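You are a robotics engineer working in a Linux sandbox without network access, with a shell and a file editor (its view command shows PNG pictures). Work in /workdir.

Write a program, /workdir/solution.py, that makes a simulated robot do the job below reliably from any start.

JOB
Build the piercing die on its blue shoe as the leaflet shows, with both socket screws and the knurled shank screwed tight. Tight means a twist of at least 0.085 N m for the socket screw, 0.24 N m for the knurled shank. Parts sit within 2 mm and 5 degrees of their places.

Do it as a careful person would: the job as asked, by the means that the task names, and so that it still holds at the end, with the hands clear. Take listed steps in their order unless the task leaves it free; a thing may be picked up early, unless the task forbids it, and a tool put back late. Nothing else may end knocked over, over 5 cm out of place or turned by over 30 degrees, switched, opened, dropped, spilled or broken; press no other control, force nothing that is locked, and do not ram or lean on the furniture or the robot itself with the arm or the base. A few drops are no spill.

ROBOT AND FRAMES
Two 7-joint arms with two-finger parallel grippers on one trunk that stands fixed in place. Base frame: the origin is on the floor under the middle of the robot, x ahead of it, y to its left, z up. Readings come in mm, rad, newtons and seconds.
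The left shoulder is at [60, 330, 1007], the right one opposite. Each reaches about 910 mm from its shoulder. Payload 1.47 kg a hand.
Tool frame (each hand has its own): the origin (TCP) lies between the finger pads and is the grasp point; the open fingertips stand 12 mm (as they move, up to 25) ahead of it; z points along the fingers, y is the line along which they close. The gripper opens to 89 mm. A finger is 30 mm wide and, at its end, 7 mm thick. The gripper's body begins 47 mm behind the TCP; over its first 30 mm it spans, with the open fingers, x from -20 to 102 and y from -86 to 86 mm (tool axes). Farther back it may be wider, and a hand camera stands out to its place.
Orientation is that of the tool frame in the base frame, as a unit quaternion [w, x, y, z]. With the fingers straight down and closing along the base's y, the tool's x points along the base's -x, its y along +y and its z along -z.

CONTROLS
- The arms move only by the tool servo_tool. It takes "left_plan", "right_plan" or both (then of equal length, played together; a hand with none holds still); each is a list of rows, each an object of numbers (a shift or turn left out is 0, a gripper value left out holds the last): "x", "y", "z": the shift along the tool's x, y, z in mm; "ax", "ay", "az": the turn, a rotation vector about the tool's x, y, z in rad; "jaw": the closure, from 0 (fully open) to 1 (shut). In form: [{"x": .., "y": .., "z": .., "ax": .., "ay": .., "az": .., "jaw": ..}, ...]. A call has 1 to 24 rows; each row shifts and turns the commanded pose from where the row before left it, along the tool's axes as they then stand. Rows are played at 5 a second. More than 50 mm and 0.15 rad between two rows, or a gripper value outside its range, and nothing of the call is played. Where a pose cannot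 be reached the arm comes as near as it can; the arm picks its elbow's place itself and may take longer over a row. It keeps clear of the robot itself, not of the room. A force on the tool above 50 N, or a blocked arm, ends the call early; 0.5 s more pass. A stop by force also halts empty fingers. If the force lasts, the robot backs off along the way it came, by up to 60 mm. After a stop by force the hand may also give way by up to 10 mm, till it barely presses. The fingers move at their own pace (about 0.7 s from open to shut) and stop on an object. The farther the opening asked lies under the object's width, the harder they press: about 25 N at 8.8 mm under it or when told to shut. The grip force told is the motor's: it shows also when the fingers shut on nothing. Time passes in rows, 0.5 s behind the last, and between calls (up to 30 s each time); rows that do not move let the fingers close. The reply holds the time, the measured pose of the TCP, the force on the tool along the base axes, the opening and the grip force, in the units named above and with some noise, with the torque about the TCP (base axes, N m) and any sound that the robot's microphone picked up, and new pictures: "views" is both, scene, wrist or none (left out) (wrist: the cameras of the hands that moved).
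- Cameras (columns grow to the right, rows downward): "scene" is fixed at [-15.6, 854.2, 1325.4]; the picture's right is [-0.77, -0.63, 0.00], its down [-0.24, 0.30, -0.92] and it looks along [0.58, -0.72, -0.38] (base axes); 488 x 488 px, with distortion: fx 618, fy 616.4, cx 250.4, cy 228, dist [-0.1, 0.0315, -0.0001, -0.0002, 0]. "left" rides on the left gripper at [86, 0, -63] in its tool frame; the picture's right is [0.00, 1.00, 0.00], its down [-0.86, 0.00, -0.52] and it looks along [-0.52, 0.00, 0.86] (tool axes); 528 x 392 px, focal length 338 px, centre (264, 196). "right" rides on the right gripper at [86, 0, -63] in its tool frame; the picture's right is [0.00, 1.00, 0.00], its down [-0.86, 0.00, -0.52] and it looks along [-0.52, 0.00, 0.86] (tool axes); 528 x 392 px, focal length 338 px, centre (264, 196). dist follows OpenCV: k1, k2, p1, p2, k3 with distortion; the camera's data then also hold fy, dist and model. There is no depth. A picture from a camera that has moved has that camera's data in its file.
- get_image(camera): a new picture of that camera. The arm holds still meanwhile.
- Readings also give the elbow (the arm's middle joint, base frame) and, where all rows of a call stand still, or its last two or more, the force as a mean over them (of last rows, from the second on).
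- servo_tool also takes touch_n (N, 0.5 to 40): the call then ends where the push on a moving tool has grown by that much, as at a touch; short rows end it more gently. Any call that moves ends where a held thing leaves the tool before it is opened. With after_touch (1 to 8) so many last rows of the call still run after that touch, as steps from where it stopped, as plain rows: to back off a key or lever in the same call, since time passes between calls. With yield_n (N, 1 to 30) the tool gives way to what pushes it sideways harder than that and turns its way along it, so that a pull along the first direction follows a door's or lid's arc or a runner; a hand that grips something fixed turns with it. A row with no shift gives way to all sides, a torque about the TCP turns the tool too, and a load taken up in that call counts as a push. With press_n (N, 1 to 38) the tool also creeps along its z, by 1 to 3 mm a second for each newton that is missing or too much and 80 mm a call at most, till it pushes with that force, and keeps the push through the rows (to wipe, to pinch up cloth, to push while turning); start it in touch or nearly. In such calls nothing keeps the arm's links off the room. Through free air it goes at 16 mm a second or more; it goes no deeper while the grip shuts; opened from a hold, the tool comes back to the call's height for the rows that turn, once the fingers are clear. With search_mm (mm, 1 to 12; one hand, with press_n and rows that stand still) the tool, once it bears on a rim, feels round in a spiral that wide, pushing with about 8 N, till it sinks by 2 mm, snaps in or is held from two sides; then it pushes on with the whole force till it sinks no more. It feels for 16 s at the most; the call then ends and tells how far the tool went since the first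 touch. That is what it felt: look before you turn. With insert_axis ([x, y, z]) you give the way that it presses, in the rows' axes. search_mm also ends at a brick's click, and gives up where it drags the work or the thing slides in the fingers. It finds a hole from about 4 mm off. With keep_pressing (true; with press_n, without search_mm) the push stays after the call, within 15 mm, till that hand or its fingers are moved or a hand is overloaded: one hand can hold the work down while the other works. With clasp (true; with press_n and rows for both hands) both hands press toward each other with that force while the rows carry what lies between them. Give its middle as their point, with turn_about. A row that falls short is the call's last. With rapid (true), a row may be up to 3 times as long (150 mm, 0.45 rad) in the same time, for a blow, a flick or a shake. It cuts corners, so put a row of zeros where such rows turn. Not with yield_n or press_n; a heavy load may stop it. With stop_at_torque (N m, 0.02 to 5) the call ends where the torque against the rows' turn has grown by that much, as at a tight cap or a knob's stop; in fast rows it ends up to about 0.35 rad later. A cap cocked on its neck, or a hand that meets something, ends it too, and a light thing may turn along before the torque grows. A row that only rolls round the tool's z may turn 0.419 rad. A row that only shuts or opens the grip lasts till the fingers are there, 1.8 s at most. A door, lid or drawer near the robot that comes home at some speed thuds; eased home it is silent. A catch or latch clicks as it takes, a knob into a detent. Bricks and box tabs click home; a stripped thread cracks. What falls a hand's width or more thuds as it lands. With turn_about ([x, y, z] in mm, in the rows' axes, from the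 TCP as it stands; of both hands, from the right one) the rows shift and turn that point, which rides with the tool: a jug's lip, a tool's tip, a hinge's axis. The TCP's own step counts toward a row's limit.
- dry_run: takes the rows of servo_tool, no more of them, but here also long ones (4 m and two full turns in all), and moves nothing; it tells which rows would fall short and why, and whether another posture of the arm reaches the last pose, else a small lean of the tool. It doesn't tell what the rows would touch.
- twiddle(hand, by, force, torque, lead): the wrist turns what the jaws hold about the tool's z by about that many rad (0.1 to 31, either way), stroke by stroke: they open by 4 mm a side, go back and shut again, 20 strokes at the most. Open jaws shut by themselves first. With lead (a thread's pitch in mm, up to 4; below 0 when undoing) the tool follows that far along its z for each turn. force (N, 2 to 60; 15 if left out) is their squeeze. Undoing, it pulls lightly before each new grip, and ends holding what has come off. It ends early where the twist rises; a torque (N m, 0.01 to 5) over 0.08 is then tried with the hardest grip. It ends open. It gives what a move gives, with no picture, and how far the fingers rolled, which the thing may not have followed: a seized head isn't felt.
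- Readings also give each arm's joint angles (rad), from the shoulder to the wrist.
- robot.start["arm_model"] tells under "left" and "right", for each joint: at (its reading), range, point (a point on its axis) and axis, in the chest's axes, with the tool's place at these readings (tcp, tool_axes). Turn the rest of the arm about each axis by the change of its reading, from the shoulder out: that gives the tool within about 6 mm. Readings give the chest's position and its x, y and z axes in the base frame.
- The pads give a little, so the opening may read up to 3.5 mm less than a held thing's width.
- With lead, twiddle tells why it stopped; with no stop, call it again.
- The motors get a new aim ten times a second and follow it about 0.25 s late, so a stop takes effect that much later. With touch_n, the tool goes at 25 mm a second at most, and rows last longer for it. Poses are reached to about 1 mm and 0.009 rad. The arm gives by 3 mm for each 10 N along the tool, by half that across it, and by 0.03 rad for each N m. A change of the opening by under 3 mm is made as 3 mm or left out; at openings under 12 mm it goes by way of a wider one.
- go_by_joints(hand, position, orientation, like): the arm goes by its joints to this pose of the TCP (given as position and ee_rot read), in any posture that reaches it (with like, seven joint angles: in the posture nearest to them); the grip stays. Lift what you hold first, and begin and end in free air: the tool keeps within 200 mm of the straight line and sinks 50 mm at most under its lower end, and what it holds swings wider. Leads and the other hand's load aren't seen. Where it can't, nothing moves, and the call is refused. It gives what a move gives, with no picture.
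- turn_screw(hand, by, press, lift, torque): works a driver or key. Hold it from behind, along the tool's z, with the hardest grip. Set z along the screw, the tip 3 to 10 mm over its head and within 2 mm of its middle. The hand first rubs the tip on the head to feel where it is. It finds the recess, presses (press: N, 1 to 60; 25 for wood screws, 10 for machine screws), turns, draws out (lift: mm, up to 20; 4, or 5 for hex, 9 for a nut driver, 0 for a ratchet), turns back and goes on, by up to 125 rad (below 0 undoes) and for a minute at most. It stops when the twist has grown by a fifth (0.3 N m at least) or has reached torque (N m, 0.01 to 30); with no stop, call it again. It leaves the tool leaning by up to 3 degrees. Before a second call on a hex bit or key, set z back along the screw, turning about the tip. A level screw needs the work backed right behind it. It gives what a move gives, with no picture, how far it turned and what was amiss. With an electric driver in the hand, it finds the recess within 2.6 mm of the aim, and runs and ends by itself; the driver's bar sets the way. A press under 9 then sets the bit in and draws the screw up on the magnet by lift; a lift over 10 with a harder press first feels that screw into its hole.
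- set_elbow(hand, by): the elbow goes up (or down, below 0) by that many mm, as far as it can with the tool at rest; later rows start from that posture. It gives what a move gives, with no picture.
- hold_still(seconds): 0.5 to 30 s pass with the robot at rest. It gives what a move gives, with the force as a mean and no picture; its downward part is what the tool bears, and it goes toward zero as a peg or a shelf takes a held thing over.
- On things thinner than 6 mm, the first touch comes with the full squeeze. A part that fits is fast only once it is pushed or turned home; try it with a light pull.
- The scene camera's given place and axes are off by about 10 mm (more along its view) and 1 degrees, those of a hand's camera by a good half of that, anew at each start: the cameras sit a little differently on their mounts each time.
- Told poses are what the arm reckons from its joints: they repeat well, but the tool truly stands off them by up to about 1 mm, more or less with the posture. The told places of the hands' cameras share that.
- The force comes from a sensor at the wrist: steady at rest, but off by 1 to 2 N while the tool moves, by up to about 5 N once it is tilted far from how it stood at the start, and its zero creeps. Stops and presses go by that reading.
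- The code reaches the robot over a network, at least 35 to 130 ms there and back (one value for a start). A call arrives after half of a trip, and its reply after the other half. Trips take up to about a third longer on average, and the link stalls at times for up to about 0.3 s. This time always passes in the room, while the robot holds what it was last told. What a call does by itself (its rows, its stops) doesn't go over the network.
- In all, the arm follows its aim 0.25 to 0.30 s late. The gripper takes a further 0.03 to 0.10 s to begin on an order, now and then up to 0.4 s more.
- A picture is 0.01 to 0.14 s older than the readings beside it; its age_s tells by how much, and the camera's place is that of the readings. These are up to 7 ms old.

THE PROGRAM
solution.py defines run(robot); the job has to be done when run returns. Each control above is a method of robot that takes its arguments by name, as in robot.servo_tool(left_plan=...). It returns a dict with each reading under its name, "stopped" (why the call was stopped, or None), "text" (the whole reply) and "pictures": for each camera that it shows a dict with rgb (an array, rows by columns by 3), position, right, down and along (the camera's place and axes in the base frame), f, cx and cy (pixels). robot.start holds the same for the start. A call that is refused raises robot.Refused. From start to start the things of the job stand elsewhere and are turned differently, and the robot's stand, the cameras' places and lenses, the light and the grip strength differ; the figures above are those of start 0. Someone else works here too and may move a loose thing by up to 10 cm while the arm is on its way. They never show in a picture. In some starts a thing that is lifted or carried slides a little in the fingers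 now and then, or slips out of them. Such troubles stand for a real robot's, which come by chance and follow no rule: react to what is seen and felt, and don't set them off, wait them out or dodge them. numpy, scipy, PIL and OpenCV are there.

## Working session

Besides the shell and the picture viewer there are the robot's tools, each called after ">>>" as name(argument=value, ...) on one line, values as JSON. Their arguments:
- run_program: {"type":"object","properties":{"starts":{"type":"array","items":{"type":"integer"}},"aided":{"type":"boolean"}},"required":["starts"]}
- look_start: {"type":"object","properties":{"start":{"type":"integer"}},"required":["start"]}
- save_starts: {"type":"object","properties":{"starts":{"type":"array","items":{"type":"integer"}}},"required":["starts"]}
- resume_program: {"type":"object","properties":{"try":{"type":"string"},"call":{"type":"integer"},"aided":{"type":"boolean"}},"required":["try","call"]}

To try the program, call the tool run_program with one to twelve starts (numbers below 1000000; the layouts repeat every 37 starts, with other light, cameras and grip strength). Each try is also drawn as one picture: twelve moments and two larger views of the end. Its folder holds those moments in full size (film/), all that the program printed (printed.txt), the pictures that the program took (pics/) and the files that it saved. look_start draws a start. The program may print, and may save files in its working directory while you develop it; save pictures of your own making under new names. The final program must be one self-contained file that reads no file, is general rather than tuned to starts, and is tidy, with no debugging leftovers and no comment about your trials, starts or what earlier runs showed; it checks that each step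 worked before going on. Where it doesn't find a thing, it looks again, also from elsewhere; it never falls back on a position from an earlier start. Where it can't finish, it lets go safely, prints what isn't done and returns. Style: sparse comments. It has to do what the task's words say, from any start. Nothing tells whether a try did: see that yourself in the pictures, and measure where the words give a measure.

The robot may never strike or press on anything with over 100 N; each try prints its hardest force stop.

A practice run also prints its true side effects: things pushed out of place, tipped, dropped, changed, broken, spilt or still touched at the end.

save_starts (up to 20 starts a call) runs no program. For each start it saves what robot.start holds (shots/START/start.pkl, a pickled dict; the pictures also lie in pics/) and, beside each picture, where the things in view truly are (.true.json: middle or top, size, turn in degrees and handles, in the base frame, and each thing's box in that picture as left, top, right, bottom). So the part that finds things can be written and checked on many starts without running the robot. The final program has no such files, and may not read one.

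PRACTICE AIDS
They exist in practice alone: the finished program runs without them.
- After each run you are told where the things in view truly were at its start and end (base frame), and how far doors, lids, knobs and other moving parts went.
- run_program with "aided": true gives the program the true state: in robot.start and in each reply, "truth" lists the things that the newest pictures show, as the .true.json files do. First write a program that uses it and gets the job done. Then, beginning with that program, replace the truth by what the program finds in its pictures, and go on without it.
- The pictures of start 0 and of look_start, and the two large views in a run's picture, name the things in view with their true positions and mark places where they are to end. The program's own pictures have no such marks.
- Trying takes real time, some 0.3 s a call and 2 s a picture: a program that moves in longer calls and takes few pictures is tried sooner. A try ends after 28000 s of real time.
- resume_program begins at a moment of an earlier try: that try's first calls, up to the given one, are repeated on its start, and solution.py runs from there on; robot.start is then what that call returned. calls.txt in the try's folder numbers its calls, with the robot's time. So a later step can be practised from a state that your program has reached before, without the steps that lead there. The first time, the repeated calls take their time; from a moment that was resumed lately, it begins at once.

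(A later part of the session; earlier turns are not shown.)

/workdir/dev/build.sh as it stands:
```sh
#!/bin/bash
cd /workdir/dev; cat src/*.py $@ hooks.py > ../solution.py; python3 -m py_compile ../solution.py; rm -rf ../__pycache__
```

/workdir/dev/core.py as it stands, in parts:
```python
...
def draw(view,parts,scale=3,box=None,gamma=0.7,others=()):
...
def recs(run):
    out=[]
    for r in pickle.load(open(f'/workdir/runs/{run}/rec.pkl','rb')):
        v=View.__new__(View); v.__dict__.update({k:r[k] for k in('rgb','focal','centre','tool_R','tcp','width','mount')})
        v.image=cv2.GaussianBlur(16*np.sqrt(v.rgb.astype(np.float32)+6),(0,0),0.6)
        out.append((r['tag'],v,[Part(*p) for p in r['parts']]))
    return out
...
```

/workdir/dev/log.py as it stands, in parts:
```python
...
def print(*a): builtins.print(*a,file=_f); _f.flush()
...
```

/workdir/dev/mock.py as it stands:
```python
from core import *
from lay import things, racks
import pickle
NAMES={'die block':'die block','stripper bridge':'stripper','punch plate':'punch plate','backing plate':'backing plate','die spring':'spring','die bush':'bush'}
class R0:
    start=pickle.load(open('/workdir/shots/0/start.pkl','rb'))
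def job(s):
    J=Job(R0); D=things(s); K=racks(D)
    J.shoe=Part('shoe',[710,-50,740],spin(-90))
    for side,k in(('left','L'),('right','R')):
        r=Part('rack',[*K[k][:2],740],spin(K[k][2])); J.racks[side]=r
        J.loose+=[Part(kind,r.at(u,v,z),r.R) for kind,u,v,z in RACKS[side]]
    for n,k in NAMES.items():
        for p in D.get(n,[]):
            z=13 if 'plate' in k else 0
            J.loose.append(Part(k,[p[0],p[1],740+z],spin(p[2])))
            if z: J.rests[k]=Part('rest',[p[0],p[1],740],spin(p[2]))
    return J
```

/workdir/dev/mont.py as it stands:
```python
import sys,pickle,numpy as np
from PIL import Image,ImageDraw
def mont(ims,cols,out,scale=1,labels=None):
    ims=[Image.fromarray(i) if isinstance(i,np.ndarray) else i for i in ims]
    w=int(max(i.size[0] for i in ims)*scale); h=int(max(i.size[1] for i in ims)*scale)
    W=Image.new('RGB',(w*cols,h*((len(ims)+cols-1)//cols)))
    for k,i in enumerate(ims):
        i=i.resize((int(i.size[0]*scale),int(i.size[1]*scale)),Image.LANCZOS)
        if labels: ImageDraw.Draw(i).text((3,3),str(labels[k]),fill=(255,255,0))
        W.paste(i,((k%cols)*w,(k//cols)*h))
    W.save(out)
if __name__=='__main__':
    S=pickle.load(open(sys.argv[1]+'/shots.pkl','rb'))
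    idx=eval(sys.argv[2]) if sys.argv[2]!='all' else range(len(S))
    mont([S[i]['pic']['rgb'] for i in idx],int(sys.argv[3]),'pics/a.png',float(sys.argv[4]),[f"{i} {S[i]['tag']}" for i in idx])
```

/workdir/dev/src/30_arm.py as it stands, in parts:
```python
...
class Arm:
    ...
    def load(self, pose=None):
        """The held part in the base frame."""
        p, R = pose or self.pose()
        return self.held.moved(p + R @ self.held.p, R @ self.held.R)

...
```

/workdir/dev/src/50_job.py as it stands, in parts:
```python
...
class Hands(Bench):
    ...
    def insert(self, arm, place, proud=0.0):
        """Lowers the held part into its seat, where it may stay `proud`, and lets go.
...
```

```bash
cd /workdir; cat > dev/modes.py <<'E'

MODES = {"drop": (), "torque": (1, 4)}
SEED = 0
RESUME = None
E
dev/build.sh modes.py; cd dev; cat core.py; (timeout 1500 python3 t12.py "range(37)" > /tmp/t12.txt 2>&1 &) ; sleep 500; cat /tmp/t12.txt
```

```text
import glob,pickle,sys,os
_d=os.path.dirname(os.path.abspath(__file__))
for _f in sorted(glob.glob(_d+'/src/*.py')): exec(compile(open(_f).read(),_f,'exec'))
from mont import mont
np.set_printoptions(precision=2,suppress=True,linewidth=170)
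def draw(view,parts,scale=3,box=None,gamma=0.7,others=()):
    im=cv2.resize((255*(view.rgb/255)**gamma).astype('u1'),None,fx=scale,fy=scale,interpolation=cv2.INTER_CUBIC)
    for part in parts:
        e=visible_edges(part,view,[o for o in others if o is not part])
        for q in view.project(e[:,:3]@part.R.T+part.p):
            cv2.circle(im,tuple(np.round(((q+0.5)*scale-0.5)*4).astype(int)),4,(255,0,0),-1,cv2.LINE_AA,2)
    if box is not None:
        c=np.clip(view.project(box[0]),[box[1],box[2]],[528-box[1],392-box[2]]).astype(int)
        im=im[(c[1]-box[2])*scale:(c[1]+box[2])*scale,(c[0]-box[1])*scale:(c[0]+box[1])*scale]
    return im
def log(*a): pass
def recs(run):
    out=[]
    for r in pickle.load(open(f'/workdir/runs/{run}/rec.pkl','rb')):
        v=View.__new__(View); v.__dict__.update({k:r[k] for k in('rgb','focal','centre','tool_R','tcp','width','mount')})
        v.image=cv2.GaussianBlur(16*np.sqrt(v.rgb.astype(np.float32)+6),(0,0),0.6)
        out.append((r['tag'],v,[Part(*p) for p in r['parts']]))
    return out
def truth(*a): return ''
def dev_mode(*a): return False
def dev(*a): return False
def dev_torque(*a): pass
def dev_save(*a): pass
def dev_load(*a): return False
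0 t=799 n=335 sw=2 cpu 17 []
1 t=775 n=327 sw=3 cpu 11 []
2 t=778 n=327 sw=3 cpu 10 []
3 t=765 n=325 sw=3 cpu 10 []
4 t=803 n=339 sw=5 cpu 21 ['die block 4 10']
5 t=794 n=335 sw=4 cpu 68 []
6 t=784 n=333 sw=3 cpu 56 []
7 t=772 n=325 sw=3 cpu 9 []
8 t=758 n=319 sw=1 cpu 9 []
9 t=795 n=335 sw=3 cpu 49 []
10 t=750 n=318 sw=1 cpu 10 []
11 t=767 n=325 sw=3 cpu 10 []
12 t=758 n=321 sw=1 cpu 10 ['stripper 2 10']
13 t=756 n=319 sw=1 cpu 15 []
14 t=764 n=322 sw=2 cpu 13 ['stripper 4 10']
15 t=760 n=323 sw=3 cpu 13 []
16 t=779 n=327 sw=3 cpu 13 []
17 t=780 n=329 sw=4 cpu 10 []
18 t=787 n=333 sw=3 cpu 24 []
19 t=759 n=321 sw=1 cpu 10 []
20 t=763 n=320 sw=1 cpu 9 []
21 t=788 n=332 sw=3 cpu 42 ['added']
22 t=779 n=331 sw=2 cpu 31 []
23 t=758 n=323 sw=2 cpu 10 []
24 t=748 n=318 sw=1 cpu 12 []
```

>>> run_program(starts=[0,1,4,5], aided=true)

```text
start 0: the program ran to its end; ended at 688 s after 268 calls; force stops 0; side effects: none; picture: runs/012_start0/film.png
truly, at the start (base frame, mm): die block middle [599.0, 185.0, 747.0], turned -87.0 degrees; stripper bridge middle [587.0, -290.0, 746.0], turned -79.0 degrees; punch plate middle [878.0, 71.0, 758.0], turned -90.0 degrees; backing plate middle [829.0, -161.0, 757.0], turned -83.0 degrees; guide pillar middle [751.0, 244.0, 796.0], turned -82.0 degrees; die spring middle [524.0, -46.0, 765.0], turned -101.0 degrees; steel dowel middle [691.0, 241.0, 768.0], turned -82.0 degrees; die bush middle [693.0, 96.0, 747.0], turned -115.0 degrees; piercing punch middle [689.0, -233.0, 765.0], turned -91.0 degrees; guide pillar middle [762.0, 164.0, 796.0], turned -82.0 degrees; die spring middle [631.0, -176.0, 765.0], turned -86.0 degrees; steel dowel middle [697.0, 196.0, 768.0], turned -82.0 degrees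; die bush middle [598.0, -32.0, 747.0], turned -113.0 degrees; piercing punch middle [688.0, -278.0, 765.0], turned -91.0 degrees; socket screw middle [688.0, -323.0, 765.0], turned -91.0 degrees; socket screw middle [748.0, -323.0, 765.0], turned -91.0 degrees
truly, at the end (base frame, mm): die block middle [710.0, -50.0, 769.0], turned -90.0 degrees; stripper bridge middle [710.0, -50.0, 783.0], turned 90.0 degrees; punch plate middle [787.0, 289.0, 758.0], turned -77.0 degrees; backing plate middle [760.0, -477.0, 744.0], turned -114.0 degrees; guide pillar middle [710.0, 35.0, 796.0], turned -76.0 degrees; die spring middle [709.0, 36.0, 787.0], turned -102.0 degrees; piercing punch middle [689.0, -233.0, 765.0], turned -91.0 degrees; guide pillar middle [710.0, -135.0, 796.0], turned -106.0 degrees; die spring middle [709.0, -134.0, 787.0], turned -87.0 degrees; piercing punch middle [688.0, -278.0, 765.0], turned -91.0 degrees; knurled shank middle [703.0, 152.0, 780.0], turned -82.0 degrees; hex key middle [749.0, -248.0, 802.0], turned -91.0 degrees; pin block middle [718.0, -278.0, 767.0], turned -91.0 degrees; pin block middle [726.0, 200.0, 751.0], turned -82.0 degrees; plate rest middle [791.0, 275.0, 746.0], turned -78.0 degrees; plate rest middle [831.0, -178.0, 746.0], turned -83.0 degrees
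Not done: the punch plate cannot be brought within reach

start 1: the program ran to its end; ended at 901 s after 359 calls; force stops 0; side effects: none; picture: runs/012_start1/film.png
truly, at the start (base frame, mm): die block middle [560.0, 190.0, 747.0], turned -107.0 degrees; stripper bridge middle [567.0, -252.0, 746.0], turned -69.0 degrees; punch plate middle [842.0, 78.0, 758.0], turned -95.0 degrees; backing plate middle [879.0, -156.0, 757.0], turned -94.0 degrees; guide pillar middle [738.0, 193.0, 796.0], turned -102.0 degrees; die spring middle [551.0, -53.0, 765.0], turned -90.0 degrees; steel dowel middle [680.0, 211.0, 768.0], turned -102.0 degrees; die bush middle [612.0, 5.0, 747.0], turned -105.0 degrees; piercing punch middle [682.0, -242.0, 765.0], turned -75.0 degrees; guide pillar middle [721.0, 115.0, 796.0], turned -102.0 degrees; die spring middle [599.0, -132.0, 765.0], turned -107.0 degrees; steel dowel middle [671.0, 167.0, 768.0], turned -102.0 degrees; die bush middle [628.0, -39.0, 747.0], turned -82.0 degrees; piercing punch middle [693.0, -285.0, 765.0], turned -75.0 degrees; socket screw middle [705.0, -329.0, 765.0], turned -75.0 degrees; socket screw middle [763.0, -314.0, 765.0], turned -75.0 degrees
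truly, at the end (base frame, mm): die block middle [710.0, -50.0, 769.0], turned -90.0 degrees; stripper bridge middle [710.0, -49.0, 783.0], turned 91.0 degrees; punch plate middle [710.0, -49.0, 817.0], turned -91.0 degrees; backing plate middle [709.0, -50.0, 826.0], turned -91.0 degrees; guide pillar middle [710.0, 35.0, 796.0], turned -100.0 degrees; die spring middle [709.0, -135.0, 787.0], turned -89.0 degrees; piercing punch middle [710.0, -30.0, 803.0], turned -79.0 degrees; guide pillar middle [709.0, -135.0, 796.0], turned -124.0 degrees; die spring middle [710.0, 35.0, 787.0], turned -108.0 degrees; die bush middle [710.0, -69.0, 769.0], turned 0.0 degrees; piercing punch middle [710.0, -68.0, 803.0], turned -77.0 degrees; knurled shank middle [710.0, -49.0, 848.0], turned -111.0 degrees; hex key middle [744.0, -241.0, 802.0], turned -75.0 degrees; pin block middle [722.0, -278.0, 767.0], turned -75.0 degrees; plate rest middle [777.0, 288.0, 746.0], turned -81.0 degrees; pin block middle [700.0, 160.0, 751.0], turned -102.0 degrees

start 4: the program ran to its end; ended at 257 s after 91 calls; force stops 0; side effects: ds button2 is still touched; picture: runs/012_start4/film.png
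truly, at the start (base frame, mm): die block middle [618.0, 146.0, 747.0], turned -88.0 degrees; stripper bridge middle [536.0, -274.0, 746.0], turned -95.0 degrees; punch plate middle [858.0, 114.0, 758.0], turned -97.0 degrees; backing plate middle [884.0, -129.0, 757.0], turned -79.0 degrees; guide pillar middle [753.0, 256.0, 796.0], turned -96.0 degrees; die spring middle [545.0, -85.0, 765.0], turned -80.0 degrees; steel dowel middle [694.0, 267.0, 768.0], turned -96.0 degrees; die bush middle [591.0, -22.0, 747.0], turned -111.0 degrees; piercing punch middle [674.0, -275.0, 765.0], turned -64.0 degrees; guide pillar middle [745.0, 176.0, 796.0], turned -96.0 degrees; die spring middle [558.0, -132.0, 765.0], turned -104.0 degrees; steel dowel middle [689.0, 222.0, 768.0], turned -96.0 degrees; die bush middle [629.0, -119.0, 747.0], turned -107.0 degrees; piercing punch middle [694.0, -315.0, 765.0], turned -64.0 degrees; socket screw middle [714.0, -356.0, 765.0], turned -64.0 degrees; socket screw middle [768.0, -329.0, 765.0], turned -64.0 degrees
truly, at the end (base frame, mm): stripper bridge middle [536.0, -274.0, 746.0], turned -95.0 degrees; punch plate middle [858.0, 114.0, 758.0], turned -97.0 degrees; guide pillar middle [753.0, 256.0, 796.0], turned -96.0 degrees; die spring middle [545.0, -85.0, 765.0], turned -80.0 degrees; steel dowel middle [697.0, -3.0, 769.0], turned -103.0 degrees; die bush middle [591.0, -22.0, 747.0], turned -111.0 degrees; piercing punch middle [674.0, -275.0, 765.0], turned -64.0 degrees; guide pillar middle [745.0, 176.0, 796.0], turned -96.0 degrees; die spring middle [558.0, -132.0, 765.0], turned -104.0 degrees; steel dowel middle [721.0, -95.0, 769.0], turned -90.0 degrees; die bush middle [536.0, -410.0, 954.0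], turned 88.0 degrees; piercing punch middle [694.0, -315.0, 765.0], turned -64.0 degrees; knurled shank middle [684.0, 177.0, 780.0], turned -96.0 degrees; pin block middle [721.0, -302.0, 767.0], turned -64.0 degrees; pin block middle [719.0, 219.0, 751.0], turned -96.0 degrees
Not done: the bush is held badly

start 5: the program ran to its end; ended at 699 s after 275 calls; force stops 0; side effects: none; picture: runs/012_start5/film.png
truly, at the start (base frame, mm): die block middle [549.0, 144.0, 747.0], turned -96.0 degrees; stripper bridge middle [550.0, -285.0, 746.0], turned -80.0 degrees; punch plate middle [871.0, 104.0, 758.0], turned -84.0 degrees; backing plate middle [817.0, -126.0, 757.0], turned -97.0 degrees; guide pillar middle [739.0, 253.0, 796.0], turned -95.0 degrees; die spring middle [583.0, 52.0, 765.0], turned -102.0 degrees; steel dowel middle [680.0, 263.0, 768.0], turned -95.0 degrees; die bush middle [636.0, 14.0, 747.0], turned -103.0 degrees; piercing punch middle [664.0, -270.0, 765.0], turned -93.0 degrees; guide pillar middle [733.0, 174.0, 796.0], turned -95.0 degrees; die spring middle [686.0, -207.0, 765.0], turned -83.0 degrees; steel dowel middle [676.0, 219.0, 768.0], turned -95.0 degrees; die bush middle [589.0, -138.0, 747.0], turned -118.0 degrees; piercing punch middle [662.0, -315.0, 765.0], turned -93.0 degrees; socket screw middle [660.0, -360.0, 765.0], turned -93.0 degrees; socket screw middle [720.0, -363.0, 765.0], turned -93.0 degrees
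truly, at the end (base frame, mm): die block middle [710.0, -51.0, 769.0], turned -90.0 degrees; stripper bridge middle [710.0, -51.0, 783.0], turned 90.0 degrees; punch plate middle [768.0, 253.0, 763.0], turned -73.0 degrees; backing plate middle [753.0, -452.0, 744.0], turned -109.0 degrees; guide pillar middle [710.0, 35.0, 796.0], turned -90.0 degrees; die spring middle [710.0, -136.0, 787.0], turned -102.0 degrees; steel dowel middle [698.0, -4.0, 769.0], turned -95.0 degrees; piercing punch middle [664.0, -270.0, 765.0], turned -93.0 degrees; guide pillar middle [710.0, -135.0, 796.0], turned -107.0 degrees; die spring middle [710.0, 34.0, 787.0], turned -83.0 degrees; piercing punch middle [662.0, -315.0, 765.0], turned -93.0 degrees; socket screw middle [722.0, -4.0, 776.0], turned -93.0 degrees; knurled shank middle [671.0, 174.0, 780.0], turned -93.0 degrees; hex key middle [724.0, -288.0, 802.0], turned -94.0 degrees; pin block middle [692.0, -316.0, 767.0], turned -93.0 degrees; plate rest middle [768.0, 325.0, 746.0], turned -77.0 degrees
Not done: the punch plate cannot be brought within reach
```

```bash
tail -12 /tmp/t12.txt; ls /workdir/runs | tail -5
```

```text
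25 t=781 n=329 sw=2 cpu 15 []
26 t=792 n=333 sw=2 cpu 16 []
27 t=775 n=325 sw=2 cpu 11 []
28 t=779 n=333 sw=3 cpu 22 []
29 t=783 n=335 sw=4 cpu 34 []
30 t=776 n=327 sw=3 cpu 11 []
31 t=755 n=320 sw=1 cpu 10 []
32 t=761 n=321 sw=1 cpu 11 []
33 t=766 n=323 sw=1 cpu 18 []
34 t=763 n=321 sw=1 cpu 11 []
35 t=780 n=329 sw=2 cpu 11 []
36 t=764 n=324 sw=3 cpu 12 []
011_start3
012_start0
012_start1
012_start4
012_start5
```

```bash
cd /workdir/runs; cut -c1-230 012_start1/log.txt | grep -v "^ *[0-9]* *[0-9]*   guess" | tail -n +1 | awk 'NR>75' | head -150
```

```text
 123   289 sits [-0.23 -0.06  3.34] 0.8 T[[722,-4,780,-76,0],[763,-314,765,-75,0]] #31
 123   289 SAVE 123 7 joints [ 0.12 -0.14 -0.29  2.23  0.01  0.78 -0.18] [ 0.34  1.    0.28  0.97 -0.39  1.03  0.66] 
 123   289 plan screw right 28 30 10.8 10.2 
 124   292 seen screw [1.05 0.64 0.  ] 0.0 score 0.86 #32
 127   296 shut 9.5 27.1 [0.2 0.  0. ] [ 1.38 -0.03 -0.31] 
 129   302 inhand [-0.21 -0.    0.78] 0.48 0.68 #33
 129   302 die [ 0.41 -0.2   0.4 ] 0.01 score 0.89 #34
 130   303 above [ 0.32  0.23 34.98] entry 32.0 early 6.3 
 131   305 down [ 0.82 -0.18  6.88] [-0.1 -0.2  0.3] 
 134   308 sits [ 0.04  0.36 -0.99] 0.71 T[[722,-4,780,-76,0],[698,-96,780,-115,0]] #35
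 134   308 strokes left 60.0 14 
 136   315 die [-0.62  0.78 -0.54] 0.28 score 0.74 #36
 139   323 stroke 9.5 [ 2.4 -0.6 -0.7] -60 T[[722,-4,780,168,0],[698,-96,780,-115,0]] 
 141   330 stroke 9.5 [ 4.  -2.2  1. ] -60 T[[722,-4,779,50,0],[698,-96,780,-115,0]] 
 143   336 stroke 9.5 [ 2.2 -0.1  1.6] -60 T[[722,-4,779,-68,0],[698,-96,780,-115,0]] 
 145   342 stroke 9.5 [ 3.  -0.7  1.4] -60 T[[722,-4,779,170,0],[698,-96,780,-115,0]] 
 147   348 stroke 9.5 [2.5 0.  4.1] -60 T[[722,-4,778,52,0],[698,-96,780,-115,0]] 
 149   354 stroke 9.5 [4.  0.3 3.1] -60 T[[722,-4,778,-66,0],[698,-96,780,-115,0]] 
 151   361 stroke 9.5 [5.3 1.1 3.6] -60 T[[722,-4,778,174,0],[698,-96,780,-115,0]] 
 153   368 stroke 9.2 [2.1 3.1 6.9] -60 T[[722,-4,777,62,0],[698,-96,780,-115,0]] 
 155   374 stroke 8.8 [2.7 3.3 6.1] -60 T[[722,-4,777,-57,0],[698,-96,780,-115,0]] 
 157   381 stroke 8.3 [3.3 3.  5.6] -60 T[[722,-4,777,-176,0],[698,-96,780,-115,0]] 
 159   392   * servo_tool stopped in row 10 (left hand): the held thing left the tool; the commanded pose is now the measured one 
 159   392 stroke 8.3 [1.9 1.9 2.5] -60 T[[722,-4,776,64,0],[698,-96,780,-115,0]] 
 161   399 stroke 8.3 [-2.4  0.4 -0.7] -60 T[[722,-4,776,-56,0],[698,-96,780,-115,0]] 
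 163   404 stroke 8.8 [-2.3  1.6  0.8] 34 T[[722,-4,776,-80,0],[698,-96,780,-115,0]] 
 165   408 stroke 8.8 [-1.8  1.1  0.6] 33 T[[722,-4,776,-81,0],[698,-96,780,-115,0]] 
 167   412 stroke 8.8 [-1.9  0.7  0.5] 33 T[[722,-4,776,-81,0],[698,-96,780,-115,0]] 
 169   418 TORQUE 0.17 False 60 [-0.27 -0.06 -0.02] T[[722,-4,776,-82,0],[698,-96,780,-115,0]] 
 171   420 strokes right 90.0 10 
 173   427 die [-0.11 -1.1   0.2 ] -0.21 score 0.81 #37
 176   437 stroke 9.5 [1.9 0.6 2. ] -90 T[[722,-4,776,-82,0],[698,-96,779,69,0]] 
 178   446 stroke 9.5 [ 1.9 -0.1  2.6] -90 T[[722,-4,776,-81,0],[698,-96,779,-109,0]] 
 180   454 stroke 9.5 [-0.3 -0.4  3.7] -90 T[[722,-4,776,-81,0],[698,-96,778,72,0]] 
 182   463 stroke 9.5 [-1.8 -1.3  6.3] -90 T[[722,-4,776,-80,0],[698,-96,778,-106,0]] 
 184   472 stroke 9.5 [-1.4 -0.1  5.5] -90 T[[722,-4,776,-80,0],[698,-96,777,77,0]] 
 186   479 stroke 9.5 [-4.3 -0.7  6. ] -90 T[[722,-4,776,-78,0],[698,-96,777,-100,0]] 
 188   488 stroke 8.8 [-3.1 -0.4  6.1] -90 T[[722,-4,776,-73,0],[698,-96,776,81,0]] 
 190   496 stroke 8.3 [-3.1 -0.2  6.6] -90 T[[722,-4,776,-70,0],[698,-96,776,-99,0]] 
 192   502 stroke 8.8 [-0.5 -0.4  2.8] 71 T[[722,-4,776,-69,0],[698,-96,776,-120,0]] 
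 194   505 stroke 8.8 [-0.2 -0.4  3. ] 67 T[[722,-4,776,-69,0],[698,-96,776,-121,0]] 
 196   509 stroke 8.8 [-0.1 -0.7  1.8] 67 T[[722,-4,776,-69,0],[698,-96,776,-121,0]] 
 198   514 TORQUE 0.17 True 28 [ 0.01 -0.1   0.06] T[[722,-4,776,-69,0],[698,-96,776,-122,0]] 
 200   521 TORQUE 0.22 False 60 [ 0.02 -0.07  0.01] T[[722,-4,776,-69,0],[698,-96,776,-123,0]] 
 202   523 SAVE 202 8 joints [-0.02 -0.13 -0.16  2.23  0.05  0.78 -0.21] [ 0.1   0.78  0.33  1.38 -0.19  0.87 -0.45] 
 202   523 plan pillar left 25 -12 11.0 11.0 
 204   529 seen pillar [ 1.59 -0.58  0.  ] 0.0 score 0.77 #38
 207   534 shut 18.0 26.8 [ 0.1  1.  -0.5] [ 0.19  0.23 -0.2 ] 
 209   539 inhand [-0.16 -0.   -1.6 ] 0.13 0.54 #39
 209   539 die [-0.17  1.53 -0.77] 0.26 score 0.74 #40
 210   540 above [ 0.24  0.17 19.3 ] entry 16.0 early 0.0 
 211   542 down [ 0.73 -0.31 -1.6 ] [-0.2  1.1  0. ] 
 214   546 sits [ 0.39 -0.37 -1.54] 0.71 T[[710,35,796,-105,0],[721,115,796,-102,0]] #41
 214   546 SAVE 214 9 joints [ 0.46  0.62 -0.02  1.57 -0.12  0.53  0.27] [-0.3  -0.13  0.12  2.22  0.08  0.79 -0.23] 
 214   546 plan pillar left 25 -12 10.9 11.0 
 215   548 seen pillar [ 1.44 -0.54  0.  ] 0.0 score 0.76 #42
 218   553 shut 18.0 27.3 [-0.4  1.1 -0.5] [ 0.56 -0.21 -0.1 ] 
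 220   559 inhand [ 0.21 -0.   -0.68] -0.14 0.78 #43
 220   559 die [-0.11 -0.47  0.29] -0.15 score 0.71 #44
 222   561 above [-0.2   0.36 18.92] entry 16.0 early 0.0 
 223   563 down [ 0.1  -0.24 -0.98] [-0.5  1.4  0.8] 
 226   567 sits [ 0.25  0.12 -1.51] 0.76 T[[710,35,796,-105,0],[710,-134,796,-120,0]] #45
 226   567 SAVE 226 10 joints [ 0.59  1.    0.08  0.9  -0.14  0.82  0.17] [-0.3  -0.13  0.12  2.22  0.08  0.79 -0.23] 
 226   567 plan spring left 40 -45 11.0 5.1 
 227   569 seen spring [0.96 0.82 0.  ] 0.0 score 0.62 #46
 230   574 shut 26.9 26.9 [ 0.5  2.4 -1.7] [ 0.4  -0.01  0.15] 
 232   578 inhand [ 0.36 -0.   -2.31] -0.75 0.79 #47
 232   578 die [ 0.    0.42 -1.32] 0.26 score 0.74 #48
 233   579 above [ 0.1  -0.01 87.02] entry 84.0 early 0.0 
 234   584 down [ 1.09 -0.26 -2.65] [ 0.8  1.9 -0.7] 
 237   588 sits [ 0.68  0.09 -0.02] 0.86 T[[551,-53,765,-90,0],[710,36,787,-107,0]] #49
 237   588 SAVE 237 11 joints [-0.14  0.73  0.58  1.8  -0.24  0.1  -0.35] [-0.3  -0.13  0.12  2.22  0.08  0.79 -0.23] 
 237   588 plan spring right 40 30 11.0 5.0 
 239   594 seen spring [0.76 0.02 0.  ] 0.0 score 0.87 #50
 242   600 shut 26.9 26.7 [-0.1 -0.5  0.8] [0.87 0.16 0.25] 
 244   604 inhand [0.54 0.   0.41] -0.01 0.74 #51
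 244   604 die [ 0.67 -0.43  0.01] -0.43 score 0.85 #52
 245   605 above [ 0.1  -0.34 87.21] entry 84.0 early 0.0 
 246   609 down [0.98 0.58 0.54] [-0.5 -0.7  3.9] 
 249   614 sits [-0.21 -1.1   0.61] 0.37 T[[710,-134,787,-90,0],[710,36,787,-107,0]] #53
 249   614 SAVE 249 12 joints [-0.65 -0.14  0.46  2.23  0.16  0.79 -0.29] [-0.23  0.61  0.47  1.96 -0.54 -0.03  0.09] 
 249   614 tow punch plate 1 10 28 0 [795.08 312.48 739.42] 115 
 251   621 hole [ 1.34 -1.    0.  ] 0.75 #54
 253   626 hooked [ 0.47  0.08 -4.3 ] [-0.2  2.3  0.2] 
 255   638 dragged True [ 6.31 -3.87  4.9 ] [ 3.3 -2.2  8.8] 
 258   644 untwist left [-0.79  0.62  0.82  1.73 -0.75  0.46  0.37] -> [ 0.03  0.21 -0.    2.27  0.   -0.13 -0.  ] 
 261   648   socket [0. 0. 0.] 0.0 
 261   648 spot punch plate #55
 261   648 spot punch plate #56
 261   648 spot punch plate #57
 261   648 found punch plate [774.16 303.83 756.95] [-0. -0.  1.] -80.0 T[[775,303,758,-80,0]] 
 261   648 plan punch plate left 32 -80 10.3 10.5 
 262   655 seen punch plate [ 0.45 -1.29  0.  ] -0.13 score 0.8 #58
 265   660 shut 46.1 27.2 [ 0.4  1.9 -2.4] [0.09 0.51 0.27] 
 267   665 inhand [-0.11 -0.   -0.18] -0.02 0.52 #59
 267   665 die [-0.78 -0.   -1.09] 0.33 score 0.71 #60
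 269   668 above [-0.33 -0.26 37.14] entry 34.0 early 0.0 
 270   670 down [ 0.15 -0.23 -0.25] [ 1.2  1.1 -4.6] 
 273   674 sits [-0.03 -0.2   0.02] 0.73 T[[710,-49,817,-90,0]] #61
 273   674 SAVE 273 13 joints [ 0.09  1.05  0.6   0.99  0.01  0.96 -1.21] [-1.1  -0.2   0.88  2.21  0.29  0.81 -0.39] 
 273   674 plan punch right 12 15 10.9 9.7 
 275   681 seen punch [ 0.8  -0.14  0.  ] 0.0 score 0.9 #62
 278   685 shut 13.9 26.5 [-0.6 -0.5  0.7] [-0.46 -0.25 -0.32] 
 280   690 inhand [-1.15  0.   -0.47] 1.62 0.79 #63
 280   690 die [ 0.65 -0.47  0.72] -0.46 score 0.79 #64
 284   694 above [-0.02 -0.72 41.01] entry 38.0 early 10.2 
 285   696 down [-0.02  0.28 10.61] [-0.4 -0.2  1.2] 
 288   702 pressed [0.6  0.55 0.47] [-0.8 -0.8  5.8] 
 290   704 sits [ 0.09  0.13 -0.68] 0.67 T[[710,-30,803,-81,0],[693,-285,765,-75,0]] #65
 290   704 SAVE 290 14 joints [-0.44 -0.13  0.25  2.22  0.11  0.8  -0.25] [ 0.05  0.93  0.66  1.17 -0.68  1.    0.5 ] 
 290   704 plan punch right 12 0 11.0 9.7 
 291   708 seen punch [ 1.06 -0.09  0.  ] 0.0 score 0.72 #66
 294   712 shut 13.6 26.8 [ 0.1 -0.4  0.8] [ 0.12 -0.37  0.08] 
 296   716 inhand [-0.51  0.    0.27] 0.59 0.46 #67
 296   716 die [-0.12  0.1   0.31] 0.04 score 0.8 #68
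 297   718 above [ 0.14  0.03 40.75] entry 38.0 early 10.4 
 298   719 down [ 1.64  1.04 32.85] [ 0.6 -0.4  2.2] 
 299   726   * servo_tool the right tool went since the first touch: [0.2, -2.4, -22.0] | stopped in row 2 (right hand): it sank and bears again, or is held from two sides; the commanded pose is now the measured one 
 299   726 search [ 0.24 -1.46 10.57] [ 0.3 -0.6  2.3] 
 302   731 pressed [ 1.41 -0.27  5.18] [ 0.2 -0.1  1.1] 
 303   748   * servo_tool the right tool went since the first touch: [1.7, 1.4, -0.1] 
 303   748 wiggled [3.11 1.03 4.98] [-0.2 -1.8  8.5] 
 305   750 sits [ 0.01 -0.4   2.39] 0.83 T[[710,-31,803,-80,0],[710,-69,807,-78,5]] #69
 305   750 SAVE 305 15 joints [-0.44 -0.13  0.25  2.22  0.11  0.8  -0.25] [ 0.05  0.89  0.57  1.21 -0.62  1.01  0.7 ] 
 305   750 plan backing plate right 20 58 10.4 10.4 
 306   754 seen backing plate [-0.2  -1.25  0.  ] -0.25 score 0.74 #70
 309   759 shut 46.1 27.1 [ 0.2 -0.3  3.2] [ 0.68 -0.02  1.11] 
 311   765 inhand [-0.25  0.    0.78] 0.48 0.66 #71
 311   765 die [ 1.85 -0.01  0.86] 0.99 score 0.31 #72
 311   765 die [ 3.66 -0.02  0.26] -0.01 score 0.49 #73
 312   766 above [-0.24  0.26 27.07] entry 24.0 early 0.0 
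 313   769 down [ 0.86 -0.16  5.07] [-0.2 -0.8 -3.2] 
 314   786   * servo_tool the right tool went since the first touch: [-4.1, -2.1, -4.2] 
 314   786 search [-2.86 -1.94  0.69] [ 5.9 -3.2  3.3] 
 317   792 sits [-1.51 -0.33  0.34] 0.9 T[[708,-51,826,-90,0]] #74
 317   792 SAVE 317 16 joints [-0.44 -0.13  0.25  2.22  0.11  0.8  -0.25] [-0.18  1.06  0.94  1.12 -0.51  1.12 -1.  ] 
 317   792 plan shank right 25 33 11.0 10.9 
 318   795 seen shank [ 2.15 -1.01  0.  ] 0.0 score 0.63 #75
 321   800 shut 24.8 27.2 [ 0.5 -0.3  1. ] [ 0.27  0.52 -0.25] 
 323   804 inhand [ 1.76 -0.    1.11] -1.53 0.62 #76
 323   804 die [-1.39 -1.68  0.54] -0.13 score 0.44 #77
 323   804 die [-1.54 -1.6   0.38] -0.22 score 0.51 #78
 324   805 above [ 0.04  0.15 18.24] entry 15.0 early 0.0 
 325   807 down [ 1.12 -0.08  7.64] [ 0.  -0.7 -1. ] 
 328   811 sits [-0.09 -0.48  6.65] 0.52 T[] #79
 328   811 strokes right 75.0 7 
 329   812 die [-0.47 -1.2   1.49] -0.18 score 0.5 #80
 329   812 die [-1.83 -1.65  0.09] -0.35 score 0.54 #81
 332   822 stroke 24.8 [-2.  -2.2  1.9] -75 T[] 
 334   828 stroke 24.8 [-1.7 -2.5  0.8] -75 T[] 
```

```bash
cd /workdir/runs; for s in 0 5; do echo == $s; grep -n "tow\|hole\|hooked\|dragged\|found\|TROUBLE\|end real" 012_start$s/log.txt | cut -c1-220; done; echo == 4; tail -32 012_start4/log.txt | cut -c1-260
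```

```text
== 0
4:  18    56 tow backing plate -1 10 4 19 [ 832.73 -189.41  752.65] -84 
5:  20    84 hole [ 0.08 -0.36  0.  ] 0.85 #0
6:  22    89 hooked [ 0.28  0.25 -3.64] [-0.9  1.3  3.1] 
7:  23    91 dragged True [ 0.17  1.2  -3.34] [-1.5  3.8  2. ] 
19:  27    99 found backing plate [ 833.36 -187.16  757.12] [0.01 0.   1.  ] -82.6 T[[834,-188,757,-83,0]] 
20:  27    99 tow backing plate 1 8.5 34 52 [ 762.23 -482.03  739.65] -118 
21:  28   107 hole [0.27 0.06 0.  ] 0.72 #4
22:  30   112 hooked [ 0.64 -0.13 -3.3 ] [-1.8  0.7  3.9] 
23:  32   127 dragged True [ 2.74  1.41 -1.34] [1.1 2.  4.9] 
34:  36   137 found backing plate [ 760.11 -476.59  743.65] [0. 0. 1.] -113.5 T[[760,-477,744,-114,0]] 
176: 255   646 tow punch plate 1 9.8 28 0 [811.93 299.7  739.65] 120 
177: 257   653 hole [-0.15  0.09  0.  ] 0.87 #58
178: 259   658 hooked [-0.08  0.12 -3.94] [-0.9  1.4  1.8] 
179: 261   670 dragged True [ 4.01 -3.21  4.46] [ 2.2 -1.9  9.2] 
197: 267   681 found punch plate [787.16 289.64 757.69] [-0.01 -0.    1.  ] -77.3 T[[787,289,758,-77,0]] 
198: 267   681 TROUBLE the punch plate cannot be brought within reach 
199: 267   681 TROUBLE the punch plate cannot be brought within reach 
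200: 267   681 TROUBLE the punch plate cannot be brought within reach 
201: 267   681 TROUBLE the punch plate cannot be brought within reach 
202: 268   687 end real 3282.92 cpu 50.44 
== 5
4:  18    52 tow backing plate -1 9.8 12 21 [ 803.81 -236.2   747.95] -97 
5:  20    89 hole [0.5  0.78 0.  ] 0.71 #0
6:  22    94 hooked [ 0.38 -0.04 -3.76] [-0.2  0.1  2. ] 
7:  23    99 dragged True [ 1.01  0.68 -3.01] [0.4 0.9 0.3] 
23:  27   107 found backing plate [ 808.07 -233.24  755.02] [0.01 0.01 1.  ] -94.9 T[[809,-234,757,-95,0]] 
24:  27   107 tow backing plate 1 9.8 25 61 [ 752.57 -454.77  738.97] -111 
25:  28   116 hole [0.66 0.05 0.  ] 0.64 #4
26:  30   121 hooked [ 0.27  0.24 -3.32] [1.1 0.3 2.4] 
27:  32   132 dragged True [ 2.17  0.81 -1.96] [2.3 1.5 2.4] 
37:  36   142 found backing plate [ 752.27 -452.21  742.97] [0. 0. 1.] -108.6 T[[753,-452,744,-109,0]] 
178: 255   636 tow punch plate 1 10 28 2 [784.08 347.98 738.97] 116 
179: 257   643 hole [-0.37  0.51  0.  ] 0.89 #58
180: 259   648 hooked [ 0.33  0.44 -3.56] [-0.9 -0.7  4. ] 
181: 261   661 dragged True [ 3.55 -2.57  5.54] [ 2.8 -5.  11.2] 
197: 265   669 found punch plate [762.44 341.36 762.02] [-0.02  0.09  1.  ] -77.8 T[[762,342,762,-78,5]] 
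202: 271   684 TROUBLE the punch plate slipped out of the fingers 
219: 274   692 found punch plate [767.85 252.89 762.66] [ 0.27 -0.01  0.96] -72.6 T[[768,253,763,-73,17]] 
220: 274   692 TROUBLE the punch plate cannot be brought within reach 
221: 274   692 TROUBLE the punch plate cannot be brought within reach 
222: 274   692 TROUBLE the punch plate cannot be brought within reach 
223: 275   698 end real 3144.44 cpu 82.68 
== 4
  57   181 die [ 0.12 -0.35  0.08] 0.03 score 0.84 #14
  60   184 above [ 0.35 -0.05 19.15] entry 16.0 early 0.0 
  61   186 down [ 0.62  0.47 12.54] [ 0.5  0.  -0.3] 
  62   195   * servo_tool the left tool went since the first touch: [-2.0, 0.2, -0.4] | stopped in row 2 (left hand): it sank and bears again, or is held from two sides; the commanded pose is now the measured one 
  62   195 search [ 0.72  0.36 -0.89] [0.3 0.  0.3] 
  65   198 sits [-0.2   0.62  1.89] 0.53 T[[697,-4,768,-103,0],[721,-96,768,-91,0]] #15
  65   198 SAVE 65 2 joints [ 0.79  0.93 -0.27  1.29 -0.06  0.39  0.47] [-0.56 -0.13  0.36  2.22  0.14  0.8  -0.28] 
  65   198 plan die block right 18 92 3.5 10.4 
  67   207 seen die block [0.02 0.21 0.  ] -0.04 score 0.77 #16
  72   214 shut 48.1 24.3 [0.5 0.6 0.2] [0.15 0.06 1.02] 
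  74   219 inhand [-1.11 -0.   -6.39] -0.09 0.88 #17
  74   219 die [-1.53  0.31 -0.29] -0.33 score 0.98 #18
  76   222 above [-0.04 -0.13 32.74] entry 29.0 early 0.0 
  77   224 down [-0.13  0.37 -0.37] [ 1.9  0.3 -2.2] 
  80   229 sits [-0.21  0.37 -0.84] 0.94 T[[709,-49,770,-90,0]] #19
  80   229 SAVE 80 3 joints [ 0.3  -0.14 -0.46  2.23 -0.02  0.78 -0.15] [-0.03  1.03  0.63  1.12 -0.28  1.   -1.12] 
  80   229 plan bush right 20 165 9.8 9.3 
  81   234 seen bush [-0.08 -0.54  0.  ] 0.0 score 0.81 #20
  84   238 shut 15.7 24.7 [ 0.1 -0.5 -0.4] [-0.59  0.09  0.27] 
  87   247 inhand [0.   0.   1.31] -0.0 0.84 #21
  87   247 die [-0.03  0.55  0.1 ] 0.17 score 0.85 #22
  87   247 TROUBLE the bush is held badly 
  88   249 inhand [0.   0.   0.01] 0.0 0.86 #23
  88   249 die [0.09 0.2  0.13] -0.07 score 0.82 #24
  88   249 TROUBLE the bush is held badly 
  89   251 inhand [ 0.    0.   -0.04] 0.0 0.83 #25
  89   251 die [-0.37  0.07 -0.  ] 0.04 score 0.85 #26
  89   251 TROUBLE the bush is held badly 
  90   253 inhand [0.   0.   0.02] -0.0 0.84 #27
  90   253 die [0.15 0.11 0.03] -0.03 score 0.82 #28
  90   253 TROUBLE the bush is held badly 
  91   257 end real 905.81 cpu 43.15 
```

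```bash
cd /workdir/runs; tail -28 012_start1/log.txt | cut -c1-200; sed -n 196,222p 012_start5/log.txt | grep -v guess | cut -c1-220; grep -n "stroke\|TORQUE" 012_start0/log.txt | cut -c1-130 | awk 'NR%2' | head -30; nproc; uptime
```

```text
 317   792 sits [-1.51 -0.33  0.34] 0.9 T[[708,-51,826,-90,0]] #74
 317   792 SAVE 317 16 joints [-0.44 -0.13  0.25  2.22  0.11  0.8  -0.25] [-0.18  1.06  0.94  1.12 -0.51  1.12 -1.  ] 
 317   792 plan shank right 25 33 11.0 10.9 
 318   795 seen shank [ 2.15 -1.01  0.  ] 0.0 score 0.63 #75
 321   800 shut 24.8 27.2 [ 0.5 -0.3  1. ] [ 0.27  0.52 -0.25] 
 323   804 inhand [ 1.76 -0.    1.11] -1.53 0.62 #76
 323   804 die [-1.39 -1.68  0.54] -0.13 score 0.44 #77
 323   804 die [-1.54 -1.6   0.38] -0.22 score 0.51 #78
 324   805 above [ 0.04  0.15 18.24] entry 15.0 early 0.0 
 325   807 down [ 1.12 -0.08  7.64] [ 0.  -0.7 -1. ] 
 328   811 sits [-0.09 -0.48  6.65] 0.52 T[] #79
 328   811 strokes right 75.0 7 
 329   812 die [-0.47 -1.2   1.49] -0.18 score 0.5 #80
 329   812 die [-1.83 -1.65  0.09] -0.35 score 0.54 #81
 332   822 stroke 24.8 [-2.  -2.2  1.9] -75 T[] 
 334   828 stroke 24.8 [-1.7 -2.5  0.8] -75 T[] 
 336   834 stroke 24.8 [-1.3 -2.6  1.2] -75 T[] 
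 338   841 stroke 24.8 [-0.9 -1.8  0.9] -75 T[] 
 340   847 stroke 24.8 [-0.8 -1.3  0.8] -75 T[] 
 342   853 stroke 24.8 [-0.5 -1.3  0.9] -75 T[] 
 344   859 stroke 24.8 [-1.  -1.6  0.9] -75 T[] 
 346   866 stroke 24.8 [-0.5 -0.9  0.8] -75 T[] 
 348   874 stroke 24.8 [-0.5 -0.1  1. ] -75 T[] 
 350   880 stroke 24.8 [1.6 0.  1.1] -37 T[] 
 352   886 stroke 24.8 [0.  0.1 1.4] 55 T[] 
 354   889 stroke 24.8 [-0.3 -0.1  1. ] 74 T[] 
 356   896 TORQUE 0.44 False 60 [-0.03 -0.02  0.1 ] T[] 
 359   901 end real 4658.69 cpu 46.44 
 265   669 spot punch plate #61
 265   669 found punch plate [762.44 341.36 762.02] [-0.02  0.09  1.  ] -77.8 T[[762,342,762,-78,5]] 
 265   669 plan punch plate left 32 -78 10.3 10.5 
 266   676 seen punch plate [-0.12 -0.21  0.  ] 0.04 score 0.83 #62
 269   680 shut 45.9 27.7 [-0.1 -0.9  0.3] [-0.37 -0.05 -0.31] 
 271   684   * servo_tool stopped in row 7 (left hand): the held thing left the tool; the commanded pose is now the measured one 
 271   684 TROUBLE the punch plate slipped out of the fingers 
 274   692   socket [-1.54 -0.4   0.07] 0.21 
 274   692 spot punch plate #63
 274   692 spot punch plate #64
 274   692 spot punch plate #65
 274   692 found punch plate [767.85 252.89 762.66] [ 0.27 -0.01  0.96] -72.6 T[[768,253,763,-73,17]] 
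 274   692 TROUBLE the punch plate cannot be brought within reach 
 274   692 TROUBLE the punch plate cannot be brought within reach 
 274   692 TROUBLE the punch plate cannot be brought within reach 
111: 141   353 strokes left 60.0 14 
114: 148   375 stroke 9.5 [ 2.3 -1.6  4.8] -60 T[[722,-4,779,18,0],[698,-96,780,-90,0]] 
116: 152   388 stroke 9.5 [2.2 0.3 6.1] -60 T[[722,-4,779,136,0],[698,-96,780,-90,0]] 
118: 156   404 stroke 9.5 [3.  0.4 7.4] -60 T[[722,-4,778,-104,0],[698,-96,780,-90,0]] 
120: 160   418 stroke 9.2 [2.4 2.7 7.9] -60 T[[722,-4,777,7,0],[698,-96,780,-90,0]] 
122: 164   432 stroke 8.5 [3.9 2.1 8.2] -60 T[[722,-4,777,124,0],[698,-96,780,-90,0]] 
124: 168   447 stroke 8.5 [ 2.5 -0.8  2.7] -40 T[[722,-4,776,-97,0],[698,-96,780,-90,0]] 
126: 172   457 stroke 8.8 [-1.  -0.8  0.7] 17 T[[722,-4,776,-96,0],[698,-96,780,-90,0]] 
129: 179   476 stroke 9.5 [ 1.4 -0.9  1.8] -90 T[[722,-4,776,-96,0],[698,-96,779,92,0]] 
131: 183   491 stroke 9.5 [-1.5 -0.8  3.6] -90 T[[722,-4,776,-94,0],[698,-96,778,92,0]] 
133: 187   507 stroke 9.5 [-1.4 -1.7  2.8] -90 T[[722,-4,776,-91,0],[698,-96,777,91,0]] 
135: 191   521 stroke 9.2 [-4.7 -2.2  5.4] -90 T[[722,-4,776,-81,0],[698,-96,776,83,0]] 
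137: 195   534 stroke 9.2 [ 0.2 -0.9  0.1] 87 T[[722,-4,776,-74,0],[698,-96,776,-90,0]] 
2
 14:18:04 up  5:12,  0 users,  load average: 0.01, 0.02, 0.00
```

View /workdir/runs/012_start1/film.png

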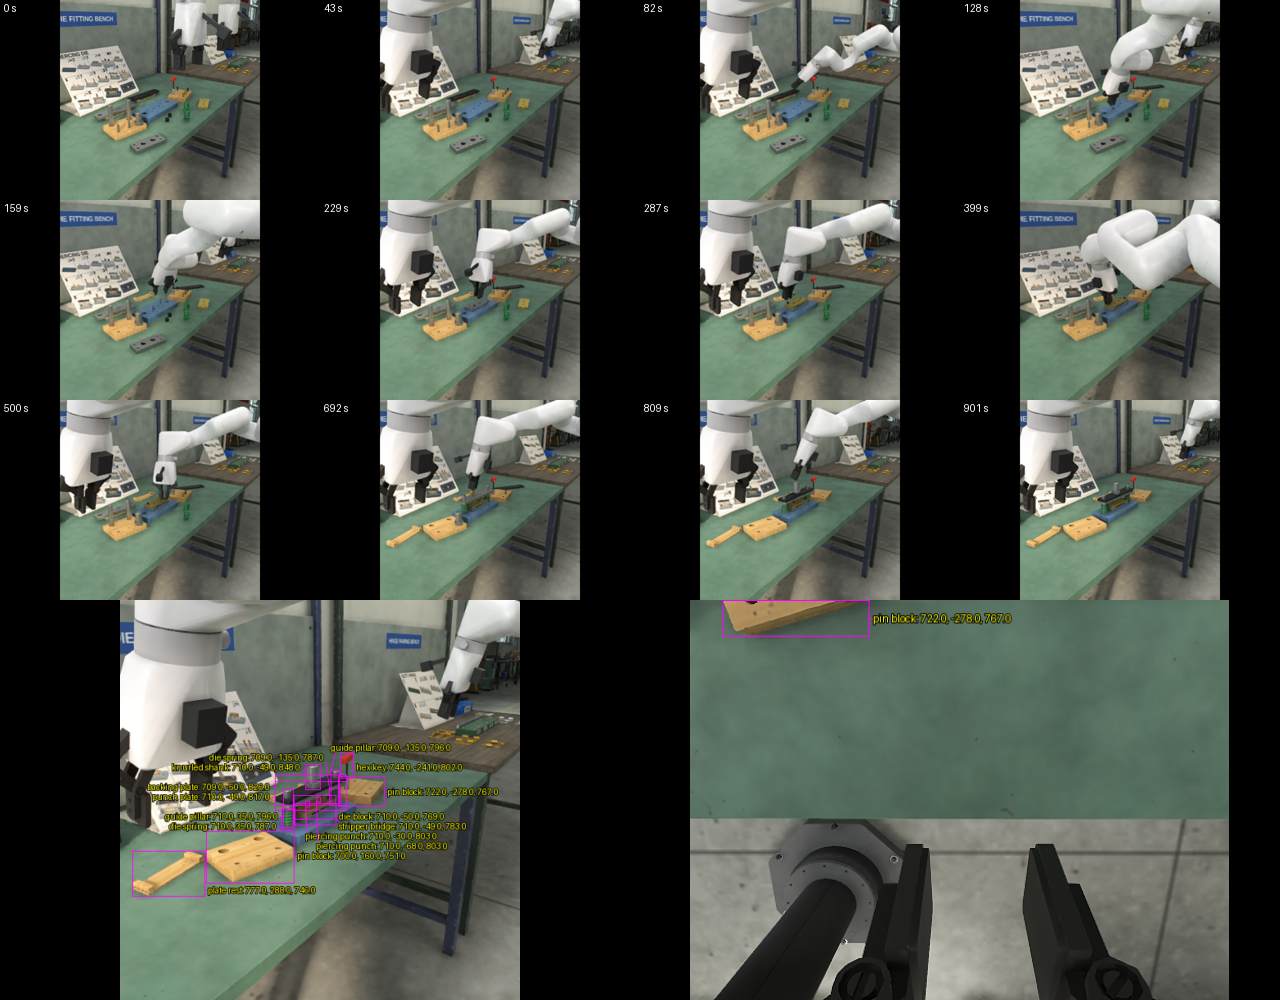

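```bash
cd /workdir; ls runs/012_start1 runs/012_start1/pics | head -20; cat dev/show.py; cat > /tmp/v.py <<'E'
import sys; sys.path.insert(0,'/workdir/dev')
from core import *
import pickle
R=recs('012_start1')
ims=[draw(R[i][1],[],2)[:, :] for i in (54,55,56,57)]
im=np.vstack([np.hstack(ims[:2]),np.hstack(ims[2:])])
cv2.imwrite('/workdir/pics/a.png',cv2.resize(im,None,fx=0.75,fy=0.75,interpolation=cv2.INTER_AREA)[...,::-1])
raw=pickle.load(open('/workdir/runs/012_start1/rec.pkl','rb'))
for i in (0,1,2,3,4,54,55,58,59,61):
    t=raw[i]['truth']; t=t.get('things',[]) if isinstance(t,dict) else t
    print(i,raw[i]['tag'],[(x['name'],x['centre'],x.get('size'),x.get('yaw')) for x in t if 'plate' in x['name']])
E
python3 /tmp/v.py
```

```text
runs/012_start1:
calls.txt
film
film.png
log.txt
pics
printed.txt
rec.pkl
saves.pkl
solution.py

runs/012_start1/pics:
000_left.json
000_left.png
000_right.json
000_right.png
000_scene.json
000_scene.png
004_left.json
004_left.png
from core import *
R=recs(sys.argv[1]); idx=eval(sys.argv[2]) if sys.argv[2]!='all' else range(len(R))
cols=int(sys.argv[3]); hw=int(sys.argv[4]); hh=int(sys.argv[5]); sc=int(sys.argv[6])
mont([draw(R[i][1],R[i][2],sc,((R[i][2][0].middle if R[i][2] else R[i][1].tcp),hw,hh),others=R[i][2]) for i in idx],cols,'/workdir/pics/a.png',1,[f'{i} {R[i][0]}' for i in idx])
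0 hole [ 0.91 -0.11  0.  ] [('punch plate', [842.0, 78.0, 758.0], [210.0, 46.0, 10.0], -95.0), ('backing plate', [879.0, -156.0, 757.0], [210.0, 46.0, 8.0], -94.0)]
1 spot backing plate [('punch plate', [842.0, 78.0, 758.0], [210.0, 46.0, 10.0], -95.0), ('backing plate', [765.0, -450.0, 744.0], [210.0, 46.0, 8.0], -122.0)]
2 spot backing plate [('punch plate', [842.0, 78.0, 758.0], [210.0, 46.0, 10.0], -95.0), ('backing plate', [765.0, -450.0, 744.0], [210.0, 46.0, 8.0], -122.0)]
3 spot backing plate [('punch plate', [842.0, 78.0, 758.0], [210.0, 46.0, 10.0], -95.0), ('backing plate', [765.0, -450.0, 744.0], [210.0, 46.0, 8.0], -122.0)]
4 seen dowel [('punch plate', [842.0, 78.0, 758.0], [210.0, 46.0, 10.0], -95.0), ('backing plate', [765.0, -450.0, 744.0], [210.0, 46.0, 8.0], -122.0)]
54 hole [ 1.34 -1.    0.  ] [('punch plate', [842.0, 78.0, 758.0], [210.0, 46.0, 10.0], -95.0), ('backing plate', [765.0, -450.0, 744.0], [210.0, 46.0, 8.0], -122.0)]
55 spot punch plate [('punch plate', [775.0, 303.0, 758.0], [210.0, 46.0, 10.0], -80.0), ('backing plate', [765.0, -450.0, 744.0], [210.0, 46.0, 8.0], -122.0)]
58 seen punch plate [('punch plate', [775.0, 303.0, 758.0], [210.0, 46.0, 10.0], -80.0), ('backing plate', [765.0, -450.0, 744.0], [210.0, 46.0, 8.0], -122.0)]
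59 inhand [-0.11 -0.   -0.1 [('punch plate', [711.0, -48.0, 873.0], [210.0, 46.0, 10.0], -90.0), ('backing plate', [765.0, -450.0, 744.0], [210.0, 46.0, 8.0], -122.0)]
61 sits [-0.03 -0.2   0.02] [('punch plate', [710.0, -49.0, 817.0], [210.0, 46.0, 10.0], -90.0), ('backing plate', [765.0, -450.0, 744.0], [210.0, 46.0, 8.0], -122.0)]
```

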